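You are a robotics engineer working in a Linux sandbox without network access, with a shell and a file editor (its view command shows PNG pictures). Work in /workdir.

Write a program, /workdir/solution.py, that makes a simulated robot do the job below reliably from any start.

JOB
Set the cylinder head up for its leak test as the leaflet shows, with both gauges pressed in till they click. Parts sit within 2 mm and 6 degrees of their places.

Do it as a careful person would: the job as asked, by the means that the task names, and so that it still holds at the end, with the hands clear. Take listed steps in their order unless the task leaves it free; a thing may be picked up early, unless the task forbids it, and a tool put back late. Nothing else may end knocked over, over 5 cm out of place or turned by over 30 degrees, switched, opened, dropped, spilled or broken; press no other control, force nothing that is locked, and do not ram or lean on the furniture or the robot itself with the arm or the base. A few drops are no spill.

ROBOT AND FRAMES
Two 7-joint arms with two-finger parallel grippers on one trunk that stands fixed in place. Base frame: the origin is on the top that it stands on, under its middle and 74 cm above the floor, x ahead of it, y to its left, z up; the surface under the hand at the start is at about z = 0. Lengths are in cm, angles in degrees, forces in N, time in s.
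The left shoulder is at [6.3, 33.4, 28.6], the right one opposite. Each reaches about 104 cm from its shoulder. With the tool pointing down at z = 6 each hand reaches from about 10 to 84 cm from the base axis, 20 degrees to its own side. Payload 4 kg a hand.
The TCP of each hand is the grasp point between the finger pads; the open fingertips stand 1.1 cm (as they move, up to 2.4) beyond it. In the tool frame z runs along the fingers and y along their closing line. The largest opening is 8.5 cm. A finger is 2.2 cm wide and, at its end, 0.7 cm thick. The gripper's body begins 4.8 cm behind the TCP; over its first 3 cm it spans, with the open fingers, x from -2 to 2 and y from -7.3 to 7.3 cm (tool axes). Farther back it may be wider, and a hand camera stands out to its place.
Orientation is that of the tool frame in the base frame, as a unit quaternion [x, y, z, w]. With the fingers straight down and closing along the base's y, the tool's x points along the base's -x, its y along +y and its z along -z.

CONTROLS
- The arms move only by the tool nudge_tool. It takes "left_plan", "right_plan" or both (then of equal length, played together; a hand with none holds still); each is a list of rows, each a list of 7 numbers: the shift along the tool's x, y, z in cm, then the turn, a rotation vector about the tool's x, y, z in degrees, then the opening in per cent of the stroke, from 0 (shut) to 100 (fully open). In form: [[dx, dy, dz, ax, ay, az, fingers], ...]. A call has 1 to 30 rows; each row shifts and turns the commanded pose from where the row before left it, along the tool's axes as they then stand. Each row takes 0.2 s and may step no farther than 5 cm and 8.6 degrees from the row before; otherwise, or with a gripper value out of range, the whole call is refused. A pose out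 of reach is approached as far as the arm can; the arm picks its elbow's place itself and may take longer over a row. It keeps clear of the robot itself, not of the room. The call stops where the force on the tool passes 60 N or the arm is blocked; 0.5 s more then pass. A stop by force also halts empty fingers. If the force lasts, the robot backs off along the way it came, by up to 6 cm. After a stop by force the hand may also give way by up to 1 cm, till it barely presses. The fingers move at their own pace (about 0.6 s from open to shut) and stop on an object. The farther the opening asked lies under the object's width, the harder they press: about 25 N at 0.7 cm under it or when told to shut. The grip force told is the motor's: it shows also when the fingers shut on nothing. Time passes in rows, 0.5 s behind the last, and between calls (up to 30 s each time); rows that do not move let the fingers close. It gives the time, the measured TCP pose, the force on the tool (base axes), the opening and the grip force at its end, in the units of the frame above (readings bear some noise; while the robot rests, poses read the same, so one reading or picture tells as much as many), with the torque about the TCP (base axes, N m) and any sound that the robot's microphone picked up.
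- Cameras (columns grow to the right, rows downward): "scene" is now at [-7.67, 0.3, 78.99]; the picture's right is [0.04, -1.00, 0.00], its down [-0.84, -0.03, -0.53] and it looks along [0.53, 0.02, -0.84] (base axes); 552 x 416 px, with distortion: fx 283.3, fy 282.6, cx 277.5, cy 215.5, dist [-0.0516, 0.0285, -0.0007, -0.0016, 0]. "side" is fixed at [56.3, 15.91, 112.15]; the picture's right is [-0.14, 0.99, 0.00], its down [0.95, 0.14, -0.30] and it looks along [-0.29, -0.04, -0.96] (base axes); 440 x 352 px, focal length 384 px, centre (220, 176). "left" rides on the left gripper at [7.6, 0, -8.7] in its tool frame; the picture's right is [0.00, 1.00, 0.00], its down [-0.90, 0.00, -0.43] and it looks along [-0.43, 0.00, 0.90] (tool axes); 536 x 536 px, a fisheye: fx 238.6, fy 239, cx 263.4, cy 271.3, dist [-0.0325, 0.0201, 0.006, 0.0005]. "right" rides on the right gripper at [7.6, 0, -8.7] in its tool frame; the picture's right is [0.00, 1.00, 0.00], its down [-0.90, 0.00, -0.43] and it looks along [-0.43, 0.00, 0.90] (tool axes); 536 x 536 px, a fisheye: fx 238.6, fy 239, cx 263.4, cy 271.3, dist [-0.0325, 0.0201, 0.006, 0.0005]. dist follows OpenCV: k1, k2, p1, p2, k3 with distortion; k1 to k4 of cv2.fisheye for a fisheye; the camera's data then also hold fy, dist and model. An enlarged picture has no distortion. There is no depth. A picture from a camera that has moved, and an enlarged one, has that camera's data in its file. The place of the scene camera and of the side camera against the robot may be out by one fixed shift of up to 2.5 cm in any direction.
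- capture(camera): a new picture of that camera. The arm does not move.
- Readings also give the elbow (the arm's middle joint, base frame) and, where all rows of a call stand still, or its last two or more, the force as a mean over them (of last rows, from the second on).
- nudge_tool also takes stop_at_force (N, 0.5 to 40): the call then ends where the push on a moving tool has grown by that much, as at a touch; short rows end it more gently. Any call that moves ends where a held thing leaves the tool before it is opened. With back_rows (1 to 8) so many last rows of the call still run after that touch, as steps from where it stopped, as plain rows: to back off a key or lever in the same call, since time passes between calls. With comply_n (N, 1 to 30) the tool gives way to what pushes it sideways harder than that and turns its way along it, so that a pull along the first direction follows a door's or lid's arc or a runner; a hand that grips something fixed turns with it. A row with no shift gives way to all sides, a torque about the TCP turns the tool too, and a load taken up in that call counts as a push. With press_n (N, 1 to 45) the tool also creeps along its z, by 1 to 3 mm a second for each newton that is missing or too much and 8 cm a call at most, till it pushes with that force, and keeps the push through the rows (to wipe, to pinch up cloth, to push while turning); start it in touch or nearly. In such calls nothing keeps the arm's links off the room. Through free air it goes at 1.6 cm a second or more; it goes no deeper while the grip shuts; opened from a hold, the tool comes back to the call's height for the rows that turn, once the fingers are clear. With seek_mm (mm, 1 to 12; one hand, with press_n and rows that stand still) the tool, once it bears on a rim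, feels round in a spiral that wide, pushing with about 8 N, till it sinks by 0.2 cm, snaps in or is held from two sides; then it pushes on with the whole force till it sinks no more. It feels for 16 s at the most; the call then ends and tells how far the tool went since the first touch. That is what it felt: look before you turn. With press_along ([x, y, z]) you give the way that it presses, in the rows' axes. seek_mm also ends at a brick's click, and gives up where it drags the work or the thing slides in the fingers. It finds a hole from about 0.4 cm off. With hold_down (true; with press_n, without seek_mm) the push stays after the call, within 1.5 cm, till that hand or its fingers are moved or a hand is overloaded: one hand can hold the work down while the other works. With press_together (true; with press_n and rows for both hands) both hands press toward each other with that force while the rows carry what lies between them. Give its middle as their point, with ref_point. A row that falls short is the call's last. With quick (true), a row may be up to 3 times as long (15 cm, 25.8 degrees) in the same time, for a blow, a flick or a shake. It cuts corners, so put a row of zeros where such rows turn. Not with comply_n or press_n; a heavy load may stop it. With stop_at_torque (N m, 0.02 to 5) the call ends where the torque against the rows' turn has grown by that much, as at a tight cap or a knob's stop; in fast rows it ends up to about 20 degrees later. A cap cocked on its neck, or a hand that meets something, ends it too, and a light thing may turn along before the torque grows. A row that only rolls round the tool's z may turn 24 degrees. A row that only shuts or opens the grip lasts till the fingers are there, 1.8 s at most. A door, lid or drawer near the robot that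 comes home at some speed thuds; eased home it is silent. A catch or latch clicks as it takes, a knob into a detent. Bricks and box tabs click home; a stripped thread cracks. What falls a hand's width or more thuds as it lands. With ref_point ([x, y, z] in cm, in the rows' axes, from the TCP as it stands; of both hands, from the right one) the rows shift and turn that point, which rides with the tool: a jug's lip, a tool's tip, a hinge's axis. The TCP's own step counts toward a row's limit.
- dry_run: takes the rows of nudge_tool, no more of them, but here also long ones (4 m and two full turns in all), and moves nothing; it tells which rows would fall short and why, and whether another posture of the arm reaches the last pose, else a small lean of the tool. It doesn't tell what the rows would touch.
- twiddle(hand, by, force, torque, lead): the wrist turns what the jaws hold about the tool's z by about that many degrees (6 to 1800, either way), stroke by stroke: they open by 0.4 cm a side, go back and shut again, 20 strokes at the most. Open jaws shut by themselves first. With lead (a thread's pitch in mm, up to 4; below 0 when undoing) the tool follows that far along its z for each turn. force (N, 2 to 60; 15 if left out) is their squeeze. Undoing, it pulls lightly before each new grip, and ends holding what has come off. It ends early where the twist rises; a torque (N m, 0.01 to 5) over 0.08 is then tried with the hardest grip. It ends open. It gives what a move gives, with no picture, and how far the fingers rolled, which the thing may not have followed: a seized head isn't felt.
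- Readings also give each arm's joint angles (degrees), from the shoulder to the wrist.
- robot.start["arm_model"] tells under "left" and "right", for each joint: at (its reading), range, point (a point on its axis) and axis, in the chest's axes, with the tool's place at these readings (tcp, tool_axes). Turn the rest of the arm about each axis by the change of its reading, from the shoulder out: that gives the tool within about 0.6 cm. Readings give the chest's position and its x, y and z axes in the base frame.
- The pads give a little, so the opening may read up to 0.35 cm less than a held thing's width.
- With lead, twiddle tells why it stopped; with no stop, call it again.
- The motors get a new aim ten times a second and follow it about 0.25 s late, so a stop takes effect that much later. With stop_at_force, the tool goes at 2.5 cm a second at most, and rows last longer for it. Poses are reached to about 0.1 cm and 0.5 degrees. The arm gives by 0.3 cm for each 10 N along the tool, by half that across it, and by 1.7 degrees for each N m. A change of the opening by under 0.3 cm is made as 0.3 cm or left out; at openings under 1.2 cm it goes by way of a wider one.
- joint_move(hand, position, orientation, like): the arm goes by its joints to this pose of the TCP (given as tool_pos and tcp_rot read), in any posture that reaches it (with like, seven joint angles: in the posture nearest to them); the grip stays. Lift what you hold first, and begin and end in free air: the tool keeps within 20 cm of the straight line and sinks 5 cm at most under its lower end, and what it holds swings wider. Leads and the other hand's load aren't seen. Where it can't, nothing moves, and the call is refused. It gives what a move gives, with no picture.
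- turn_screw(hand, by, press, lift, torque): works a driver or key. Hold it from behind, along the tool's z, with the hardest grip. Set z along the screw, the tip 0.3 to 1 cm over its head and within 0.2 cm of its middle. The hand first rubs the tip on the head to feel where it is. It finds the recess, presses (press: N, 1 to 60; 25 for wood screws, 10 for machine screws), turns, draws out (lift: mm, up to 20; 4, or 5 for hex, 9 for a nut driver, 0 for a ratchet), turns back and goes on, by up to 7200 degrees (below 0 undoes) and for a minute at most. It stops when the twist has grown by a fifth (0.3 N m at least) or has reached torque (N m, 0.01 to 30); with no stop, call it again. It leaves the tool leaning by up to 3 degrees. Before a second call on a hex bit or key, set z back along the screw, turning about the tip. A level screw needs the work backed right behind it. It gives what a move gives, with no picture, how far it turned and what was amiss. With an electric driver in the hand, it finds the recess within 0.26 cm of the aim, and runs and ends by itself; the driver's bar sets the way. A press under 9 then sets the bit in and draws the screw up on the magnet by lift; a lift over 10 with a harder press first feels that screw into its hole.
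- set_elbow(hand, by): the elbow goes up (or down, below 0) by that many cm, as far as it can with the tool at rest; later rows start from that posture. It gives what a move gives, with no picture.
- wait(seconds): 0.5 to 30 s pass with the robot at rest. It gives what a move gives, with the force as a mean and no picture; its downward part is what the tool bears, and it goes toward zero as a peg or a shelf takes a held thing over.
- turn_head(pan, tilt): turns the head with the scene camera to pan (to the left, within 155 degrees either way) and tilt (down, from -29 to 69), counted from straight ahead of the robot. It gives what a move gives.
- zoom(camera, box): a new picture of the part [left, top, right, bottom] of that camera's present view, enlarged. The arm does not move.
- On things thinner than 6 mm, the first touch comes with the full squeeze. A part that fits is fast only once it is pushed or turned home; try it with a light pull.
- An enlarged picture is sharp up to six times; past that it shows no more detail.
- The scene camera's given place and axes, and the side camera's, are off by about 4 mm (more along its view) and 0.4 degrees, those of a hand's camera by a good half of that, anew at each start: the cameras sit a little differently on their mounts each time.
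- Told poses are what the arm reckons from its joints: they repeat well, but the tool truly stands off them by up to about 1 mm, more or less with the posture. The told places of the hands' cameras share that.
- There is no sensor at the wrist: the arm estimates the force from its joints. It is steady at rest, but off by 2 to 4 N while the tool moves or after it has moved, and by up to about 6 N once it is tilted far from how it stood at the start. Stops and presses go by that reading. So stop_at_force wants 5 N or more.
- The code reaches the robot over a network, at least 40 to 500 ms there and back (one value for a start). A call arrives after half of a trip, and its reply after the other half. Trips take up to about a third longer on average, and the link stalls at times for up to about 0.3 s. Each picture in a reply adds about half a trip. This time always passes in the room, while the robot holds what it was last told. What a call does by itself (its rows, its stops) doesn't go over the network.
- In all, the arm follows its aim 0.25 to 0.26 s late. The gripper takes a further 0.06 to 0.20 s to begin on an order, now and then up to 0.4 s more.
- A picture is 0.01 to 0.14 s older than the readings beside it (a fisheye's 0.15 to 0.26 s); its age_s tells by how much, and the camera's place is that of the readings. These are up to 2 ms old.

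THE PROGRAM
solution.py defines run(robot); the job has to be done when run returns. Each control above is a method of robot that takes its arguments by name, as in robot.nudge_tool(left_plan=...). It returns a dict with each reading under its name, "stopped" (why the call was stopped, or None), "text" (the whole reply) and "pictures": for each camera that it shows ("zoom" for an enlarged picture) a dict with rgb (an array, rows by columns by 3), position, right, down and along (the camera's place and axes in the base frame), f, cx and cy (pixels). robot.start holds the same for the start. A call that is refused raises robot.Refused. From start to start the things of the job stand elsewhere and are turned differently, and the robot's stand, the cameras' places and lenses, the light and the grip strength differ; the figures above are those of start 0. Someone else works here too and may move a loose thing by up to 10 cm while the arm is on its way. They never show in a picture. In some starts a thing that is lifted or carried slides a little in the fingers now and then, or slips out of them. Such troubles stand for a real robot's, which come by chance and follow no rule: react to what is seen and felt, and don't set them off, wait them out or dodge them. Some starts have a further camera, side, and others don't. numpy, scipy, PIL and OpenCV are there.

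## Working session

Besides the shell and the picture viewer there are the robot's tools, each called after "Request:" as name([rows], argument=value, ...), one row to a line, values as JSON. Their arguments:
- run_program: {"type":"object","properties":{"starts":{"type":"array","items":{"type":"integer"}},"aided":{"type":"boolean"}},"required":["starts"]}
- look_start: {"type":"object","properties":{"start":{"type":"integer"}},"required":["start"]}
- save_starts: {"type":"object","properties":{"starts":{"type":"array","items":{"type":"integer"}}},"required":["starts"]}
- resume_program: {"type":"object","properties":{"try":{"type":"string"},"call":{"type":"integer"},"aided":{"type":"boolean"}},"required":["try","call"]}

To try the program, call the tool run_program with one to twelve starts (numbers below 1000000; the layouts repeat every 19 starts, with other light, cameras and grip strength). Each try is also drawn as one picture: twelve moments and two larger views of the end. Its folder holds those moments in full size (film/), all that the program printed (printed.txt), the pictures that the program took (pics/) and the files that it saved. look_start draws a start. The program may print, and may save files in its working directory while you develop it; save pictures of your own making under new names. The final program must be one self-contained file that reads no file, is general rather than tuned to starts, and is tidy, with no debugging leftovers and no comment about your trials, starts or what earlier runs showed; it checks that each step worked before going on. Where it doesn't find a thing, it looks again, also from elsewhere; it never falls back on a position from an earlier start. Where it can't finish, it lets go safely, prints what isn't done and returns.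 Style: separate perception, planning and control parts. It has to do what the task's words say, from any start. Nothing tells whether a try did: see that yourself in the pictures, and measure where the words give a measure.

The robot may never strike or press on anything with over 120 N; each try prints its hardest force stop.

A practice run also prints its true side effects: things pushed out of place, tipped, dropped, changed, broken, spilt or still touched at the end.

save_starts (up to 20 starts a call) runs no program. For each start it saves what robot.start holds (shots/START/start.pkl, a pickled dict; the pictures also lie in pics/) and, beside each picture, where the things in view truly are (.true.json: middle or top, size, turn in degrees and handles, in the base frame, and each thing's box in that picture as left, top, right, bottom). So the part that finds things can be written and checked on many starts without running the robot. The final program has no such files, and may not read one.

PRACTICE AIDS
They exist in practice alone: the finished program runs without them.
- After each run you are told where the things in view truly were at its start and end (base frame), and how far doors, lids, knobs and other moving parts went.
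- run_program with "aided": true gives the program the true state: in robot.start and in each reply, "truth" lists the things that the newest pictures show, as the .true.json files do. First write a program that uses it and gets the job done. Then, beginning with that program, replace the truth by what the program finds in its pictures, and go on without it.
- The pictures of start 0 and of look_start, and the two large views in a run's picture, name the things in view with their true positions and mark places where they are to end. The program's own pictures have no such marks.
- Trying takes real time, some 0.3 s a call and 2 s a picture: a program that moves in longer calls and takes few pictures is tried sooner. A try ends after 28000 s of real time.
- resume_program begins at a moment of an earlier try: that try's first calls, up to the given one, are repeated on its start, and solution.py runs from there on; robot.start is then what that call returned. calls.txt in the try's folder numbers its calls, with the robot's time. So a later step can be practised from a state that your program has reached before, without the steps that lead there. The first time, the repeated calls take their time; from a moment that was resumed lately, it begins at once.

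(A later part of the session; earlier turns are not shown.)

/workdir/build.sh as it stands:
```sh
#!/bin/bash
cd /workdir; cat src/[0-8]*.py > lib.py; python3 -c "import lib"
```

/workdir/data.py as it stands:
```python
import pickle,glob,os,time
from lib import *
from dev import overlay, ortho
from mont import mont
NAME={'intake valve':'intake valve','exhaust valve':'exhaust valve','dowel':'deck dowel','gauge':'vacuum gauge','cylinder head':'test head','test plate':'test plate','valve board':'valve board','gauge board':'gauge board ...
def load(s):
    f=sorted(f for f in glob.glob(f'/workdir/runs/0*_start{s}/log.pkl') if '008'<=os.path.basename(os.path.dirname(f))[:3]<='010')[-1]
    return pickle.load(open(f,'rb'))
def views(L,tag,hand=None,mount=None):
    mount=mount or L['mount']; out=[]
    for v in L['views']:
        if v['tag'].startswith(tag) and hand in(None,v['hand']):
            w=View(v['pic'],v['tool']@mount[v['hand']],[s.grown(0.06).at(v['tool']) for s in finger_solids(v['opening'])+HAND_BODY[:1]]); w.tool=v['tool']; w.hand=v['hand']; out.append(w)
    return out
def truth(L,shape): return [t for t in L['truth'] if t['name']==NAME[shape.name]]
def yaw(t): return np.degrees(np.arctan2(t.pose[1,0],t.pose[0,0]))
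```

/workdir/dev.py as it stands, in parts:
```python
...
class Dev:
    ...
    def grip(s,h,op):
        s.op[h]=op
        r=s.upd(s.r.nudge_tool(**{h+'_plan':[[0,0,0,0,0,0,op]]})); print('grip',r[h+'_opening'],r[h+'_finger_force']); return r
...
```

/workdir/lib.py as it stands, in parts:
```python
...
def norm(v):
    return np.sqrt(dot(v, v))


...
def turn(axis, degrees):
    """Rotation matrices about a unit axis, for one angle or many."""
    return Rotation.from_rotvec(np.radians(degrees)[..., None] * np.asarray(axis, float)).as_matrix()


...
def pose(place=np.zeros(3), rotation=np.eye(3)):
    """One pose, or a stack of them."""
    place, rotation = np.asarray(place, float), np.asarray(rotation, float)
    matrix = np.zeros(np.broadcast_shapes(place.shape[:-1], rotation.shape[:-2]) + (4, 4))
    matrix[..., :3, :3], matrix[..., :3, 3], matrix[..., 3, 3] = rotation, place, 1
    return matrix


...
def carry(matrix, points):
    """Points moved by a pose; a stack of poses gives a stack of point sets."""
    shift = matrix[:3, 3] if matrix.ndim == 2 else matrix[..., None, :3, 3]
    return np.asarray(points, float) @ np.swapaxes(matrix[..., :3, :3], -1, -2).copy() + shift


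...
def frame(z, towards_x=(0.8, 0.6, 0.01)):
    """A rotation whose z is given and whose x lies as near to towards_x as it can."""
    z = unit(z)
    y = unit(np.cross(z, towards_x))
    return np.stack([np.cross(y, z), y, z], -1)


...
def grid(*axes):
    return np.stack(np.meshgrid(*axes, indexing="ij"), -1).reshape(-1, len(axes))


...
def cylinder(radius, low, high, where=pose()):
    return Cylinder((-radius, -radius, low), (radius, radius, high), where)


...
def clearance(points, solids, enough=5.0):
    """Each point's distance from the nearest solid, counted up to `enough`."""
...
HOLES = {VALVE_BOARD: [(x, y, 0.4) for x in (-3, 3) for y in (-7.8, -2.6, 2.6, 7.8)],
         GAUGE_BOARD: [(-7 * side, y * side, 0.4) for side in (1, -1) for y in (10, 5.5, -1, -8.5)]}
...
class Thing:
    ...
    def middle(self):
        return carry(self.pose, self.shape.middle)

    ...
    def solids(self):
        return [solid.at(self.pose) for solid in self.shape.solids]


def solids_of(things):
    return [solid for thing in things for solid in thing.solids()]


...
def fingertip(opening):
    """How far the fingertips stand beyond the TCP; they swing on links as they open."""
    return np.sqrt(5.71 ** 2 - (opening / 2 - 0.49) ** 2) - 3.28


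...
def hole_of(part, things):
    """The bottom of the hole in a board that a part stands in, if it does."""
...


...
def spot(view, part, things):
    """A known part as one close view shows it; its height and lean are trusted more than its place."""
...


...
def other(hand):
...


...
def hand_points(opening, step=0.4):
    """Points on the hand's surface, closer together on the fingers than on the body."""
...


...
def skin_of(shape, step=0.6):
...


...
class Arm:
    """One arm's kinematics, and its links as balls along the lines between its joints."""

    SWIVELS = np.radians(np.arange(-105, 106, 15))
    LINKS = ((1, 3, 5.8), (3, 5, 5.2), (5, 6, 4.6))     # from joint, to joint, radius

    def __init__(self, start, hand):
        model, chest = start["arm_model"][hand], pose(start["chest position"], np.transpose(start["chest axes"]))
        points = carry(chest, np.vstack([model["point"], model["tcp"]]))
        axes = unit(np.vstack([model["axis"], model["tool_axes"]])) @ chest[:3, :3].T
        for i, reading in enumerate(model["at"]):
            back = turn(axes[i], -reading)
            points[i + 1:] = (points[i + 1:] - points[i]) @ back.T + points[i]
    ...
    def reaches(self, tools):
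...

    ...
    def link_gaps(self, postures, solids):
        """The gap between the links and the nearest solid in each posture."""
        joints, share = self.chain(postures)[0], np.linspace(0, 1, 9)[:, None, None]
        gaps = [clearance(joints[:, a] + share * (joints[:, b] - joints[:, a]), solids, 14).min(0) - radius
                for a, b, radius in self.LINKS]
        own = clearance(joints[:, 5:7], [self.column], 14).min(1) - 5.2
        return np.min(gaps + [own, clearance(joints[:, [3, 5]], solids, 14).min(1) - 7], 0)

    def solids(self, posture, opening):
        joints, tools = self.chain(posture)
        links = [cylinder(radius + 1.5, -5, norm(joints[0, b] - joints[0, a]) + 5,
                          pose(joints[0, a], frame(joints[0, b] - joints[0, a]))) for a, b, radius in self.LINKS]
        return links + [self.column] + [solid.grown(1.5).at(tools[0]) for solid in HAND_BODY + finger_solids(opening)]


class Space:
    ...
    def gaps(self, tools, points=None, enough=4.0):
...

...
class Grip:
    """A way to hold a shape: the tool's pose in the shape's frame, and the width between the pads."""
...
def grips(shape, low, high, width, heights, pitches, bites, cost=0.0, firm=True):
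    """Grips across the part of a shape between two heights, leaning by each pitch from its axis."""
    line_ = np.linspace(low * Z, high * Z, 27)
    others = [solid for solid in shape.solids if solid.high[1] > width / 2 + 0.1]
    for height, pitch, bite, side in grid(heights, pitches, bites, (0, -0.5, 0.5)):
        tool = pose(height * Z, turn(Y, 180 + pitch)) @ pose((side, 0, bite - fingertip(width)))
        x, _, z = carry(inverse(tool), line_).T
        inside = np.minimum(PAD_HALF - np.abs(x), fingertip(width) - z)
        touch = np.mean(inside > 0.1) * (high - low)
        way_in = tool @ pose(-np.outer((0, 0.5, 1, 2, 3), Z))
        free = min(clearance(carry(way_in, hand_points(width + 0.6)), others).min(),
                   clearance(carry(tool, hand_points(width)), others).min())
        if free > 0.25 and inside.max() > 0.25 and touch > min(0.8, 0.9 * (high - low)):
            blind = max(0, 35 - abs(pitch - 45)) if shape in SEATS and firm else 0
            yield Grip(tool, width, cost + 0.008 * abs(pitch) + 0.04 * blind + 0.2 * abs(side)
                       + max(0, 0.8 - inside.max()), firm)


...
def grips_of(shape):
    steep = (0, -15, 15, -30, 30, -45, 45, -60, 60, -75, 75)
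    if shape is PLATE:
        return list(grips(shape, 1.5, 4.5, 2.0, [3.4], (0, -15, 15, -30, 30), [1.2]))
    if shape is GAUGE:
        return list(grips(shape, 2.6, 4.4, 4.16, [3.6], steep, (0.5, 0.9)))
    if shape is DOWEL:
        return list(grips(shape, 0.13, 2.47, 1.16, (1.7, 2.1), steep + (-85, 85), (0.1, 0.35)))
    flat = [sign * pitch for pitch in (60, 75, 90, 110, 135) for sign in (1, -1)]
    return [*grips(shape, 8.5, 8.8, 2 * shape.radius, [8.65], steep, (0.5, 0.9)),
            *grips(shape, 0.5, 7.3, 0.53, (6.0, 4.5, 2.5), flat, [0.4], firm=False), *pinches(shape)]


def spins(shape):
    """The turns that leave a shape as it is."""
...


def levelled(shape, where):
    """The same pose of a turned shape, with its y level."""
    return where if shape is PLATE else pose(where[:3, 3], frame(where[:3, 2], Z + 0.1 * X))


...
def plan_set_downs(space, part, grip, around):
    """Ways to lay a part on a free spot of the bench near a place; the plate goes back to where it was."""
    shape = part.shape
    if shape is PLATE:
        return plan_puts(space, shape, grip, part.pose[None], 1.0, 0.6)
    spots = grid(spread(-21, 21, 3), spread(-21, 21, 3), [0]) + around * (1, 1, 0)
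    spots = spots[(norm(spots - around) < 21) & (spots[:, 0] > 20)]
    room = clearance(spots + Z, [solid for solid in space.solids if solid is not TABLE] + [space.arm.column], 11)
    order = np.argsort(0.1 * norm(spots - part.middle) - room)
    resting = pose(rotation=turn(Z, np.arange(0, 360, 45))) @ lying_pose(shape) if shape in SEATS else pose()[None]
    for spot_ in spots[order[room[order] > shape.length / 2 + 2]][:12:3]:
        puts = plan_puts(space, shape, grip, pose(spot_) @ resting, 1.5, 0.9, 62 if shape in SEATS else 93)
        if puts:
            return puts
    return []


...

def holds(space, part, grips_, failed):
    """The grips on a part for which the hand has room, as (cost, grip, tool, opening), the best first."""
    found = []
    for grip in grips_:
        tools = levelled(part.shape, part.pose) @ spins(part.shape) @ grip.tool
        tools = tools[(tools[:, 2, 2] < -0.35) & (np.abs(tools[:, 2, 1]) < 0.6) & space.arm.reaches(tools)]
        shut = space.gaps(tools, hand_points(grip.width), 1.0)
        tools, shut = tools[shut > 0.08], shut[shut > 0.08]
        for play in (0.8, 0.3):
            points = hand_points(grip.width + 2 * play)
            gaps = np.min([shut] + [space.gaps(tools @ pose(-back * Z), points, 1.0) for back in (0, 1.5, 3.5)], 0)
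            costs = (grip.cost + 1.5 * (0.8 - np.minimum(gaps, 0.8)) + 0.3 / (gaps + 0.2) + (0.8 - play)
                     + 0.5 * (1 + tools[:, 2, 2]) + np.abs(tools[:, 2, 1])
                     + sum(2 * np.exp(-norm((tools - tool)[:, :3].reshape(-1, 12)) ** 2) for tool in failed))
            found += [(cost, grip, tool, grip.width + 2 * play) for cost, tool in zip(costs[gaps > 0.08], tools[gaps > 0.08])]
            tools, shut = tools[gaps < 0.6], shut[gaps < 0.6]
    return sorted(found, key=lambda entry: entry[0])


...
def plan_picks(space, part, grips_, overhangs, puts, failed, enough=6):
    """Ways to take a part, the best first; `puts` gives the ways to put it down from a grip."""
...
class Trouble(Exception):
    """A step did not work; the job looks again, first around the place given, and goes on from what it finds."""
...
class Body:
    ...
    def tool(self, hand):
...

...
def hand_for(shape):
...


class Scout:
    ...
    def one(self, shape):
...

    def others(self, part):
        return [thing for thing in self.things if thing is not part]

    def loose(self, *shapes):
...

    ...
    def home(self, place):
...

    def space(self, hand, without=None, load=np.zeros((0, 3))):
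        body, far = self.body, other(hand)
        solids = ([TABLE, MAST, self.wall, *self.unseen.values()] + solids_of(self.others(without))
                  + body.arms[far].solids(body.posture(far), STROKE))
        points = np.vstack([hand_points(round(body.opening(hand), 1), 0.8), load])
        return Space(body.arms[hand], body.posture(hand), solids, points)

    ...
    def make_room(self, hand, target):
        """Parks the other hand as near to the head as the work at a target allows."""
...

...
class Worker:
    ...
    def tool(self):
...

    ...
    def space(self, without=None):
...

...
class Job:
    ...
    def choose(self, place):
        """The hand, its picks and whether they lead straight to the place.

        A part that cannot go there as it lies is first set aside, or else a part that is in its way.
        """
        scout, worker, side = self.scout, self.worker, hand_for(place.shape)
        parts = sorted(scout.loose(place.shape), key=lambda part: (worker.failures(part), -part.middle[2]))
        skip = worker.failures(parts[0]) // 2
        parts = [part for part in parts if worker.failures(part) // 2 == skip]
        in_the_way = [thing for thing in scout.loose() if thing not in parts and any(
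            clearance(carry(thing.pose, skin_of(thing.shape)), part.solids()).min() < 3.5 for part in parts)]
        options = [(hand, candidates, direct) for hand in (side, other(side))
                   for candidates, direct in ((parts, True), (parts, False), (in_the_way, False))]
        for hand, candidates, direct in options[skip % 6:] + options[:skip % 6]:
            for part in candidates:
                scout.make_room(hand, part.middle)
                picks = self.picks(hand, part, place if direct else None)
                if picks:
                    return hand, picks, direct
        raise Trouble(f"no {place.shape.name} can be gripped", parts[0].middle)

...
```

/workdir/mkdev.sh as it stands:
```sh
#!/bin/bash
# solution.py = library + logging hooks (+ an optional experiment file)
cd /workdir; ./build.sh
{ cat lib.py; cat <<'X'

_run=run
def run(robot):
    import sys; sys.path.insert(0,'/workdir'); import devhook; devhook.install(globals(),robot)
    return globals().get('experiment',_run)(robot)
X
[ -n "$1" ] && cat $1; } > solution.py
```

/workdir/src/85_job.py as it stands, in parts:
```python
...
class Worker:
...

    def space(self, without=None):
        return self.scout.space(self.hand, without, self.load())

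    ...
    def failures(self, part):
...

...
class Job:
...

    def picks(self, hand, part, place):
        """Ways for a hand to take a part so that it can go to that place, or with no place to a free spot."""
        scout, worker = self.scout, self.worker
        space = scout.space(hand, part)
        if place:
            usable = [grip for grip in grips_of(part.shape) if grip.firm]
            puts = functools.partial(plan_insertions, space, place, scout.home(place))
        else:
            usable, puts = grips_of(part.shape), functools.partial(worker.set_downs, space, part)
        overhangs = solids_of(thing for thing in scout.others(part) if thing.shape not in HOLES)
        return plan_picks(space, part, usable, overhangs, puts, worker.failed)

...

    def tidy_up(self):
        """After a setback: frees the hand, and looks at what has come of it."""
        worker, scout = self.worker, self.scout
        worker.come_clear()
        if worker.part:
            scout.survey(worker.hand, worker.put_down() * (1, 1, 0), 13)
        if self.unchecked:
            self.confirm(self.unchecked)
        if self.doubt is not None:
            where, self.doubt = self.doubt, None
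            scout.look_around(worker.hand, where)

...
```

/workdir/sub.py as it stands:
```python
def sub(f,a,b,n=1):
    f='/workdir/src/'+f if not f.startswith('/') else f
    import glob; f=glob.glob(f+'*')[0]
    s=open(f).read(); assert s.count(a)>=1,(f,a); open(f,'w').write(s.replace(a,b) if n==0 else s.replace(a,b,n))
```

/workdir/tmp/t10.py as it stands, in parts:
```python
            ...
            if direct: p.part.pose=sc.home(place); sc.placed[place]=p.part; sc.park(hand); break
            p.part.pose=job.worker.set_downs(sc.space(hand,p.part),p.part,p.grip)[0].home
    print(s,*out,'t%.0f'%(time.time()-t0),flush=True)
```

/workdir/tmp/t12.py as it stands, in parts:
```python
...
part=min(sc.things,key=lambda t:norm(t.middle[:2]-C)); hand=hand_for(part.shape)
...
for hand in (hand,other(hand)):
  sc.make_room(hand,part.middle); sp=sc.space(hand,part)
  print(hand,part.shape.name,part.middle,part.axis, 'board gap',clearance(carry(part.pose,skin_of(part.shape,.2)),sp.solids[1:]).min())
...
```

View /workdir/tmp/a.png

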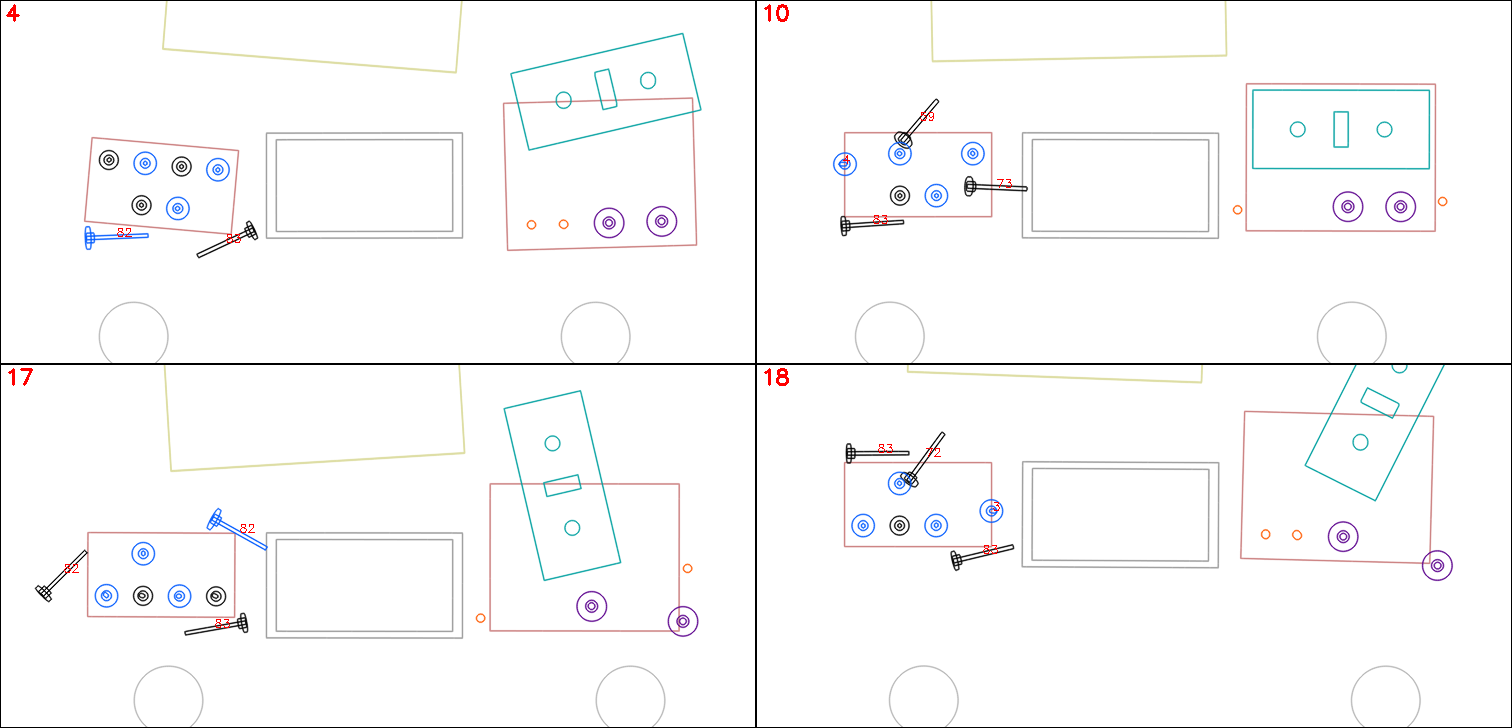

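```bash
cd /workdir && python3 - <<'E'
from sub import sub
sub('60','''    for side, bite in grid((1, -1), (0.35, 0.5)):
        place = (shape.radius - bite + fingertip(0.4), 0, 8.6)
        yield Grip(pose(place, frame(-X, side * Y)), 0.4, 2.2 - bite, False)''','''    for way, side, spin in grid((1, -1), (0, -0.6, 0.6, -1.0, 1.0, -1.35, 1.35), (0, 7.5)):
        place = (shape.radius - 0.5 + fingertip(0.4), side, 8.6)
        yield Grip(pose(rotation=turn(Z, spin)) @ pose(place, frame(-X, way * Y)), 0.4, 1.5 + 0.6 * side ** 2, False)''')
sub('60','(60, 75, 90, 110, 135)','(45, 60, 75, 90, 105, 120, 135)')
sub('60','(6.0, 4.5, 2.5), flat, [0.4]','(6.6, 5.5, 4.2, 2.8), flat, [0.4]')
E
./build.sh; cat >> tmp/t12.py <<'E'
  if os.environ.get('WHY'):
    names=['table','mast','wall']+[t.shape.name for t in sc.things if t is not part for _ in t.solids()]+['arm']*40
    rows=[]
    for g in grips_of(part.shape):
        T=levelled(part.shape,part.pose)@spins(part.shape)@g.tool; T=T[(T[:,2,2]<-.35)&(np.abs(T[:,2,1])<.6)&sp.arm.reaches(T)]
        if len(T):
            G=sp.gaps(T,hand_points(g.width+.6),1); i=G.argmax(); rows.append((G[i],g,T[i]))
    for G,g,T in sorted(rows,key=lambda r:-r[0])[:6]:
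        P=carry(T,hand_points(g.width+.6)); d=[clearance(P,[s]) for s in sp.solids]; o=np.argsort([x.min() for x in d])[:2]; z=g.tool[:3,2]
        print('   %.2f'%G,g.width,'pitch %.0f'%np.degrees(np.arctan2(-z[0],-z[2])),T[:3,2],[(names[j],round(d[j].min(),2),hand_points(g.width+.6)[d[j].argmin()].round(1).tolist()) for j in o])
E
export OMP_NUM_THREADS=1; python3 tmp/t12.py 0 26.6 40.6 3; python3 tmp/t12.py 10 22.1 35.4 3; WHY=1 python3 tmp/t12.py 17 16.4 26.3 3;  WHY=1 python3 tmp/t12.py 15 28.7 -11.2 3
```

```text
left intake valve [26.63 40.63  0.96] [-0.01  0.99  0.16] board gap 0.03816870086227908
8
2.89 w 0.4 pitch 90 [-0.23  0.15 -0.96] [ 1.   0.  -0.2] 2.0 post 50 in True out [0. 0. 6.] puts 0 5
2.89 w 0.4 pitch 90 [-0.23  0.15 -0.96] [-1.  -0.   0.2] 2.0 post 50 in True out [0. 0. 6.] puts 0 5
3.03 w 0.4 pitch 90 [-0.23  0.15 -0.96] [ 1.   0.  -0.2] 2.0 post 50 in True out [0. 0. 6.] puts 0 5
right intake valve [26.63 40.63  0.96] [-0.01  0.99  0.16] board gap 0.03816870086227908
0
left exhaust valve [22.06 35.43  0.83] [-0.07  0.99  0.13] board gap 0.012133721809370002
12
3.46 w 0.4 pitch 90 [-0.36  0.1  -0.93] [ 0.9  0.1 -0.4] 2.0 post 54 in True out [0. 0. 6.] puts 0 5
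3.46 w 0.4 pitch 90 [-0.36  0.1  -0.93] [-0.9 -0.1  0.4] 2.0 post 54 in True out [0. 0. 6.] puts 0 5
3.72 w 0.4 pitch 90 [-0.36  0.1  -0.93] [ 0.9  0.1 -0.4] 2.0 post 54 in True out [0. 0. 6.] puts 0 5
right exhaust valve [22.06 35.43  0.83] [-0.07  0.99  0.13] board gap 0.012133721809370002
24
2.14 w 0.4 pitch 90 [ 0.15  0.14 -0.98] [1.  0.  0.2] 2.0 post 0 in False out [ 8.6   0.   12.29] puts 0 5
2.27 w 0.4 pitch 90 [ 0.02  0.13 -0.99] [1.  0.1 0. ] 2.0 post 0 in True out [0. 0. 6.] puts 0 5
2.48 w 0.4 pitch 90 [ 0.02  0.13 -0.99] [1.  0.1 0. ] 2.0 post 0 in True out [0. 0. 6.] puts 0 5
left exhaust valve [16.36 26.3   0.83] [ 0.17 -0.98  0.13] board gap 0.5206516518597554
1
4.55 w 0.4 pitch 90 [ 0.93  0.12 -0.35] [0.3 0.2 0.9] 1.0 post 18 in True out [-5.27 -5.27 10.65] puts 0 5
   0.15 0.4 pitch 90 [ 0.88  0.09 -0.47] [('table', np.float64(0.64), [-1.1, -1.2, 2.4]), ('cylinder head', np.float64(1.17), [-0.8, 1.8, 1.4])]
   0.14 0.4 pitch 90 [ 0.93  0.12 -0.35] [('table', np.float64(0.27), [-6.0, -1.6, -8.5]), ('valve board', np.float64(1.22), [1.1, -0.8, 2.4])]
   0.12 0.4 pitch 90 [ 0.88  0.09 -0.47] [('table', np.float64(0.12), [-1.1, -1.2, 2.4]), ('cylinder head', np.float64(1.0), [-0.8, 1.8, 1.0])]
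   0.11 0.4 pitch 90 [ 0.93  0.12 -0.35] [('table', np.float64(0.64), [-6.0, -1.6, -8.5]), ('valve board', np.float64(1.08), [1.1, -0.8, 2.4])]
   0.09 0.4 pitch 90 [ 0.93  0.12 -0.35] [('table', np.float64(0.97), [-6.0, -1.6, -8.5]), ('valve board', np.float64(1.04), [1.1, -0.8, 2.4])]
   -0.15 0.4 pitch 90 [-0.45 -0.19 -0.87] [('intake valve', np.float64(-0.15), [-1.4, 6.9, -6.6]), ('valve board', np.float64(-0.13), [-1.1, 1.2, 0.9])]
right exhaust valve [16.36 26.3   0.83] [ 0.17 -0.98  0.13] board gap 0.5206516518597554
3
3.25 w 2.7 pitch -75 [ 0.13  0.16 -0.98] [-0.2  1.   0.1] 4.300000000000001 post 27 in False out None puts 4 2
3.75 w 2.7 pitch -75 [ 0.13  0.16 -0.98] [-0.2  1.   0.1] 3.3000000000000003 post 27 in False out None puts 4 2
4.55 w 0.4 pitch 90 [ 0.93  0.12 -0.35] [0.3 0.2 0.9] 1.0 post 20 in True out [-5.27 -5.27 10.65] puts 0 2
   0.44 0.4 pitch 90 [ 0.43 -0.04 -0.9 ] [('cylinder head', np.float64(0.44), [-1.4, -4.7, -2.9]), ('arm', np.float64(0.54), [1.4, 6.9, -6.6])]
   0.44 0.4 pitch 90 [ 0.43 -0.04 -0.9 ] [('cylinder head', np.float64(0.44), [1.4, 4.7, -2.9]), ('arm', np.float64(0.54), [-1.4, -6.9, -6.6])]
   0.42 0.4 pitch 90 [ 0.54 -0.01 -0.84] [('cylinder head', np.float64(0.42), [-1.4, -4.7, -2.9]), ('arm', np.float64(0.51), [1.4, 6.9, -6.6])]
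   0.42 0.4 pitch 90 [ 0.54 -0.01 -0.84] [('cylinder head', np.float64(0.42), [1.4, 4.7, -2.9]), ('arm', np.float64(0.51), [-1.4, -6.9, -6.6])]
   0.40 0.4 pitch 90 [ 0.43 -0.04 -0.9 ] [('arm', np.float64(0.4), [-1.4, -6.9, -6.6]), ('cylinder head', np.float64(0.64), [1.4, 4.7, -2.9])]
   0.40 0.4 pitch 90 [ 0.43 -0.04 -0.9 ] [('arm', np.float64(0.4), [1.4, 6.9, -6.6]), ('cylinder head', np.float64(0.64), [-1.4, -4.7, -2.9])]
right dowel [ 28.65 -11.18   0.58] [0.01 1.   0.  ] board gap 0.866905410474903
0
   0.04 1.16 pitch -85 [-0.1   0.09 -0.99] [('table', np.float64(0.04), [-1.1, 1.6, 2.4]), ('cylinder head', np.float64(0.79), [6.0, 1.6, -8.4])]
   0.04 1.16 pitch 85 [-0.1   0.09 -0.99] [('table', np.float64(0.04), [1.1, -1.6, 2.4]), ('cylinder head', np.float64(0.77), [-4.6, -1.6, -8.5])]
   0.04 1.16 pitch -85 [-0.1   0.09 -0.99] [('table', np.float64(0.04), [-1.1, 1.6, 2.4]), ('gauge board', np.float64(0.66), [-1.1, -1.6, 1.3])]
   0.04 1.16 pitch 85 [-0.1   0.09 -0.99] [('table', np.float64(0.04), [1.1, -1.6, 2.4]), ('gauge board', np.float64(0.66), [1.1, 1.6, 1.3])]
   -0.01 1.16 pitch -85 [-0.1   0.09 -0.99] [('table', np.float64(-0.01), [-1.1, 1.6, 2.4]), ('gauge board', np.float64(0.56), [-1.1, -1.6, 1.3])]
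   -0.01 1.16 pitch 85 [-0.1   0.09 -0.99] [('table', np.float64(-0.01), [1.1, -1.6, 2.4]), ('gauge board', np.float64(0.56), [1.1, 1.6, 1.3])]
left dowel [ 28.65 -11.18   0.58] [0.01 1.   0.  ] board gap 0.866905410474903
0
   0.04 1.16 pitch -85 [-0.1   0.09 -0.99] [('table', np.float64(0.04), [-1.1, 1.6, 2.4]), ('cylinder head', np.float64(0.79), [6.0, 1.6, -8.4])]
   0.04 1.16 pitch 85 [-0.1   0.09 -0.99] [('table', np.float64(0.04), [1.1, -1.6, 2.4]), ('cylinder head', np.float64(0.77), [-4.6, -1.6, -8.5])]
   0.04 1.16 pitch -85 [-0.1   0.09 -0.99] [('table', np.float64(0.04), [-1.1, 1.6, 2.4]), ('gauge board', np.float64(0.66), [-1.1, -1.6, 1.3])]
   0.04 1.16 pitch 85 [-0.1   0.09 -0.99] [('table', np.float64(0.04), [1.1, -1.6, 2.4]), ('gauge board', np.float64(0.66), [1.1, 1.6, 1.3])]
   -0.01 1.16 pitch -85 [-0.1   0.09 -0.99] [('table', np.float64(-0.01), [-1.1, 1.6, 2.4]), ('gauge board', np.float64(0.56), [-1.1, -1.6, 1.3])]
   -0.01 1.16 pitch 85 [-0.1   0.09 -0.99] [('table', np.float64(-0.01), [1.1, -1.6, 2.4]), ('gauge board', np.float64(0.56), [1.1, 1.6, 1.3])]
```

```bash
cd /workdir && python3 - <<'E'
from sub import sub
sub('60','Z + 0.1 * X','Z + 0.001 * X')
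sub('60','steep + (-85, 85), (0.1, 0.35)','steep + (-85, 85), (0.1, 0.22, 0.35)')
sub('60','inside.max() > 0.25','inside.max() > 0.22')
sub('50','''        return np.min(gaps + [own, clearance(joints[:, [3, 5]], solids, 14).min(1) - 7], 0)''','''        return np.min(gaps + [own, (clearance(joints[:, [3, 5]], solids, 14) - (7, 5.6)).min(1)], 0)''')
sub('50','LINKS = ((1, 3, 5.8), (3, 5, 5.2), (5, 6, 4.6))','LINKS = ((1, 3, 5.8), (3, 5, 5.0), (5, 6, 4.4))')
sub('50','cylinder(radius + 1.5, -5,','cylinder(radius + 1.0, -5,')
sub('60','''    order = np.argsort(0.1 * norm(spots - part.middle) - room)''','''    cramp = np.maximum(36 - norm((spots - space.arm.shoulder)[:, :2]), 0)
    order = np.argsort(0.1 * norm(spots - part.middle) + cramp - room)''')
sub('85','.min() < 3.5 for part','.min() < 6 for part')
E
./build.sh; export OMP_NUM_THREADS=1; (python3 tmp/t10.py 0 3 4 10 > tmp/o1 2>&1 &  python3 tmp/t10.py 11 12 15 17 > tmp/o2 2>&1; wait; cat tmp/o1 tmp/o2)
```

```text
0 i0:-0/1.6 i58:-75/7.2 i81:-15/3.7 aside i81:p90/4.1 i81:-75/4.3 e0:-0/1.7 e1:-0/1.8 e0:-0/1.7 aside e83:p90/3.1 e83:-75/4.7 d0:-0/2.1 d180:-15/1.8 t6:-0/1.5 g0:15/1.5 g0:15/1.8 t88
3 i0:-15/2.1 i0:-30/2.5 i4:-15/2.3 aside e0:-30/3.4 aside e83:75/2.7 aside e83:75/2.7 aside e83:75/2.7 aside e83:75/2.7 e0:-15/2.3 e0:-15/2.2 e1:-0/1.9 e83:-75/4.4 d0:-15/3.0 d0:-30/3.9 t0:15/1.9 g0:30/2.2 g1:30/1.9 t93
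4 i0:-0/2.0 i1:-15/2.7 i0:-0/2.0 aside e0:-30/2.7 aside i81:p90/4.0 i81:75/3.7 e1:-0/2.0 e0:-0/2.1 e83:-45/3.5 e83:-75/6.5 d0:15/3.1 d0:30/3.8 t9:-0/1.5 g0:30/1.8 g1:15/1.7 t56
10 i1:-0/2.0 i0:-15/2.6 i1:-0/2.0 i4:-0/2.1 e0:-15/2.6 e73:-15/4.1 e59:-60/4.2 aside e83:p90/4.9 e83:-60/4.0 d0:-15/2.9 aside t0:15/1.7 aside t0:15/1.7 aside t0:15/1.7 aside t0:15/1.7 aside t0:15/1.7 t0:15/1.8 g0:15/1.8 g1:15/1.7 t82
11 i1:-15/2.1 i0:-15/2.3 i58:-60/3.9 aside i81:p90/6.5 i81:-75/3.4 e0:-15/2.2 e0:-15/2.4 e0:-0/1.9 aside e100:p90/6.5 e83:-75/3.6 d0:-15/3.0 d180:-0/2.6 t0:-0/1.6 g1:30/2.2 g0:30/1.9 t85
12 i1:-15/2.2 i1:-15/2.3 aside i69:p90/3.3 i81:-75/4.0 MISSING e0:-15/2.3 e0:-15/2.2 e83:-30/3.9 e83:-45/4.0 d0:-15/3.0 d0:-0/1.7 t0:15/1.9 g1:30/2.1 g1:30/1.9 t43
15 i1:-0/1.5 i0:-0/1.6 i1:-0/1.5 i1:-0/1.5 e0:-0/1.5 aside e180:s-120/4.2 e83:-75/7.7 aside e83:p90/3.0 e83:-60/3.7 aside e83:s-75/2.9 e83:-75/3.3 d180:-0/1.4 d90:85/7.4 t6:-0/1.4 g1:15/1.7 g90:45/2.7 t51
17 i1:-30/3.1 i1:-15/2.7 i2:15/2.9 aside i81:p90/3.6 i81:-60/3.6 e2:-15/3.0 e2:15/2.9 e83:-30/4.6 aside e83:p90/9.4 e83:-60/3.9 d0:60/6.1 d180:-30/2.9 t0:-0/1.5 g1:30/2.2 g0:30/1.9 t65
```

```bash
cd /workdir && python3 - <<'E'
from sub import sub
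s=open('src/85_job.py').read()
a=s.index('    def picks(self'); b=s.index('    def tidy_up')
s=s[:a]+'''    def picks(self, hand, part, place=None, ignoring=()):
        """Ways for a hand to take a part so that it can go to that place, or with no place to a free spot."""
        scout, worker = self.scout, self.worker
        scout.make_room(hand, part.middle)
        space = scout.space(hand, [part, *ignoring])
        if place:
            usable = [grip for grip in grips_of(part.shape) if grip.firm]
            puts = functools.partial(plan_insertions, space, place, scout.home(place))
        else:
            usable, puts = grips_of(part.shape), functools.partial(worker.set_downs, space, part)
        overhangs = solids_of(thing for thing in scout.others(part, *ignoring) if thing.shape not in HOLES)
        return plan_picks(space, part, usable, overhangs, puts, worker.failed)

    def clearing_picks(self, hand, part):
        """Ways to take the loose part that is most in the way of a grip on this one."""
        near = [thing for thing in self.scout.loose() if thing is not part and distance_between(thing, part) < 12]
        for pick in self.picks(hand, part, None, near)[:1] if near else ():
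            points = carry(pick.tool @ pose(-np.outer((0, 3, 6), Z)), hand_points(pick.opening, 0.8))
            return self.picks(hand, min(near, key=lambda thing: clearance(points, thing.solids()).min()))
        return []

    def moves(self, place, parts):
        """The kinds of move towards a place, the plainest first, as (hand, what plans the picks, whether direct).

        A part that cannot go there as it lies is first set aside, or else a part that is in its way.
        """
        hands, plan = (hand_for(place.shape), other(hand_for(place.shape))), functools.partial
        return ([[(hand, plan(self.picks, hand, part, goal), goal) for part in parts]
                 for hand in hands for goal in (place, None)]
                + [[(hand, plan(self.clearing_picks, hand, part), None) for part in parts] for hand in hands])

    def choose(self, place):
        """The hand, its picks and whether they lead straight to the place; what has failed twice comes last."""
        scout, worker = self.scout, self.worker
        parts = sorted(scout.loose(place.shape), key=lambda part: (worker.failures(part), -part.middle[2]))
        free = [part for part in parts if not burdens(part, scout.loose(), scout.things)]
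        if not free:
            parts, place_ = burdens(parts[0], scout.loose(), scout.things) + parts, None
        skip = worker.failures((free or parts)[0]) // 2 % 6
        moves = self.moves(place, free or parts)
        for kind in moves[skip:] + moves[:skip]:
            for hand, plan, goal in kind:
                picks = plan() if free or not goal else []
                if picks:
                    return hand, picks, bool(goal)
        raise Trouble(f"no {place.shape.name} can be gripped", parts[0].middle)

'''.replace("parts, place_ = burdens(parts[0], scout.loose(), scout.things) + parts, None","parts = burdens(parts[0], scout.loose(), scout.things) + parts")+s[b:]
s=s.replace("def space(self, without=None):","def space(self, *without):")
open('src/85_job.py','w').write(s)
sub('80','''    def others(self, part):
        return [thing for thing in self.things if thing is not part]''','''    def others(self, *parts):
        return [thing for thing in self.things if thing not in parts]''')
sub('80','without=None, load','without=(), load')
sub('80','self.others(without)','self.others(*without)')
sub('60','''def holds(space''','''def distance_between(a, b):
    return clearance(carry(a.pose, skin_of(a.shape, 0.3)), b.solids(), 20).min()


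def burdens(part, loose, things):
    """The loose parts that lie on this one."""
    def lies_on(thing):
        skin = carry(thing.pose, skin_of(thing.shape, 0.3))
        gaps = clearance(skin, part.solids())
        return gaps.min() < 0.3 and clearance(skin[gaps.argmin()] + 0.5 * Z, part.solids()) > gaps.min() + 0.3

    return [thing for thing in loose if thing is not part and hole_of(thing, things) is None and lies_on(thing)]


def holds(space''')
E
sed -i 's/sc.space(hand,p.part)/sc.space(hand,[p.part])/' tmp/t10.py; sed -i 's/sc.space(hand,part)/sc.space(hand,[part])/' tmp/t12.py
./build.sh; export OMP_NUM_THREADS=1; (python3 tmp/t10.py 3 4 > tmp/o1 2>&1 &  python3 tmp/t10.py 10 11 > tmp/o2 2>&1; wait; cat tmp/o1 tmp/o2); ./mkdev.sh
```

```text
3 i0:-15/2.1 i0:-30/2.5 i4:-15/2.3 OTHERi81:75/7.6(blind) e0:-15/2.3 e0:-15/2.2 e0:-15/2.5 e1:-0/2.4 d0:-15/3.0 d0:-30/3.9 t0:15/1.9 g0:30/2.2 g1:30/1.9 t56
4 i0:-0/2.0 i1:-15/2.7 i0:-0/2.0 OTHERaside i81:p90/4.7(blind) i81:-60/3.6 e1:-0/2.0 e0:-15/2.7 e0:-0/2.1 e83:-75/6.5 d0:15/3.1 d0:30/3.8 t9:-0/1.5 g0:30/1.8 g1:15/1.7 t58
10 i1:-0/2.0 i0:-15/2.6 i1:-0/2.0 i4:-0/2.1 e0:-15/2.6 e73:-15/4.1 e59:-60/4.2 aside e83:p90/4.9 e83:-60/4.0 d0:-15/2.9 OTHERd180:-0/2.6(blind) t0:15/1.8 g0:15/1.8 g1:15/1.7 t71
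11 i1:-15/2.1 i0:-15/2.3 i58:-60/3.9 aside e100:p90/6.6 aside i81:p90/5.9 i81:-75/3.8 e0:-15/2.2 e0:-15/2.4 e0:-0/1.9 e83:-75/3.6 d0:-15/3.0 d180:-0/2.6 t0:-0/1.6 g1:30/2.2 g0:30/1.9 t66
```

Request:
run_program(starts=[7,9], aided=true)

```text
start 7: the program ran to its end; ended at 1371 s after 718 calls; force stops 0; side effects: none; picture: runs/015_start7/film.png
truly, at the start (base frame, cm): intake valve middle [30.0, 38.3, 3.4], turned -123.0 degrees; intake valve middle [34.6, 29.2, 4.8], turned -96.0 degrees; intake valve middle [28.1, 24.6, 4.8], turned -96.0 degrees; intake valve middle [33.5, 18.8, 4.8], turned -96.0 degrees; exhaust valve middle [34.3, 40.5, 0.8], turned 37.0 degrees; exhaust valve middle [28.6, 29.8, 4.8], turned -96.0 degrees; exhaust valve middle [34.0, 24.0, 4.8], turned -96.0 degrees; exhaust valve middle [27.6, 19.4, 4.8], turned -96.0 degrees; deck dowel middle [23.0, -19.7, 1.7], turned -90.0 degrees; deck dowel middle [22.9, -24.2, 1.7], turned -90.0 degrees; test plate middle [42.2, -32.9, 3.4], turned 85.0 degrees; vacuum gauge middle [22.9, -30.7, 2.7], turned -90.0 degrees; vacuum gauge middle [23.2, -44.6, 2.3], turned -14.0 degrees; leak test leaflet middle [55.6, 5.5, 13.3], turned -88.0 degrees; valve board middle [31.3, 26.9, 1.7], turned -96.0 degrees; test head middle [27.5, 0.0, 5.3], turned -90.0 degrees
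truly, at the end (base frame, cm): intake valve middle [29.5, 7.6, 6.0], turned -112.0 degrees; intake valve middle [29.6, -7.6, 6.0], turned -152.0 degrees; intake valve middle [29.5, -3.5, 6.0], turned -128.0 degrees; intake valve middle [29.5, 3.4, 6.0], turned -120.0 degrees; exhaust valve middle [25.5, 7.5, 6.0], turned 174.0 degrees; exhaust valve middle [25.5, -7.5, 6.0], turned -157.0 degrees; exhaust valve middle [25.4, -3.5, 6.0], turned -150.0 degrees; exhaust valve middle [25.4, 3.4, 6.0], turned -121.0 degrees; deck dowel middle [23.5, 11.4, 10.9], turned -135.0 degrees; deck dowel middle [31.5, -11.4, 10.9], turned -122.0 degrees; test plate middle [27.5, 0.0, 12.9], turned 90.0 degrees; vacuum gauge middle [27.5, -6.2, 14.1], turned -99.0 degrees; vacuum gauge middle [27.5, 6.2, 14.1], turned 44.0 degrees
Setback: the test plate is not where it was
The head is set up for its leak test.

start 9: the program ran to its end; ended at 1669 s after 979 calls; force stops 0; side effects: none; picture: runs/015_start9/film.png
truly, at the start (base frame, cm): intake valve middle [24.4, 38.5, 4.8], turned -86.0 degrees; intake valve middle [30.7, 33.7, 4.8], turned -86.0 degrees; intake valve middle [25.0, 28.2, 4.8], turned -86.0 degrees; intake valve middle [21.2, 22.9, 0.9], turned 1.0 degrees; exhaust valve middle [34.0, 40.6, 0.8], turned 14.0 degrees; exhaust valve middle [24.7, 33.3, 4.8], turned -86.0 degrees; exhaust valve middle [31.4, 17.0, 0.8], turned -96.0 degrees; exhaust valve middle [38.1, 20.3, 0.8], turned 170.0 degrees; deck dowel middle [23.4, -23.6, 1.7], turned -95.0 degrees; deck dowel middle [23.0, -28.1, 1.7], turned -95.0 degrees; test plate middle [39.7, -37.4, 3.7], turned -146.0 degrees; vacuum gauge middle [22.5, -34.5, 2.7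], turned -95.0 degrees; vacuum gauge middle [21.8, -42.0, 2.7], turned -95.0 degrees; test head middle [27.5, 0.0, 5.3], turned -90.0 degrees; leak test leaflet middle [55.7, 4.3, 13.3], turned -87.0 degrees; valve board middle [27.9, 30.9, 1.7], turned -86.0 degrees
truly, at the end (base frame, cm): intake valve middle [29.6, 3.4, 6.0], turned -150.0 degrees; intake valve middle [29.6, -3.4, 6.0], turned -141.0 degrees; intake valve middle [29.6, -7.5, 6.0], turned -158.0 degrees; intake valve middle [29.6, 7.5, 6.0], turned -37.0 degrees; exhaust valve middle [25.5, 7.5, 6.0], turned -4.0 degrees; exhaust valve middle [25.5, -7.5, 6.0], turned -123.0 degrees; exhaust valve middle [25.4, 3.5, 6.0], turned -63.0 degrees; exhaust valve middle [25.4, -3.5, 6.0], turned -85.0 degrees; deck dowel middle [31.5, -11.4, 10.9], turned -124.0 degrees; deck dowel middle [23.5, 11.4, 10.9], turned -155.0 degrees; test plate middle [27.6, 0.0, 12.9], turned -90.0 degrees; vacuum gauge middle [27.5, -6.2, 14.1], turned -122.0 degrees; vacuum gauge middle [27.6, 6.2, 14.1], turned -65.0 degrees
Setback: the exhaust valve does not show in the hand
Setback: the exhaust valve does not show in the hand
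Setback: the exhaust valve does not show in the hand
Setback: the exhaust valve does not show in the hand
The head is set up for its leak test.
```

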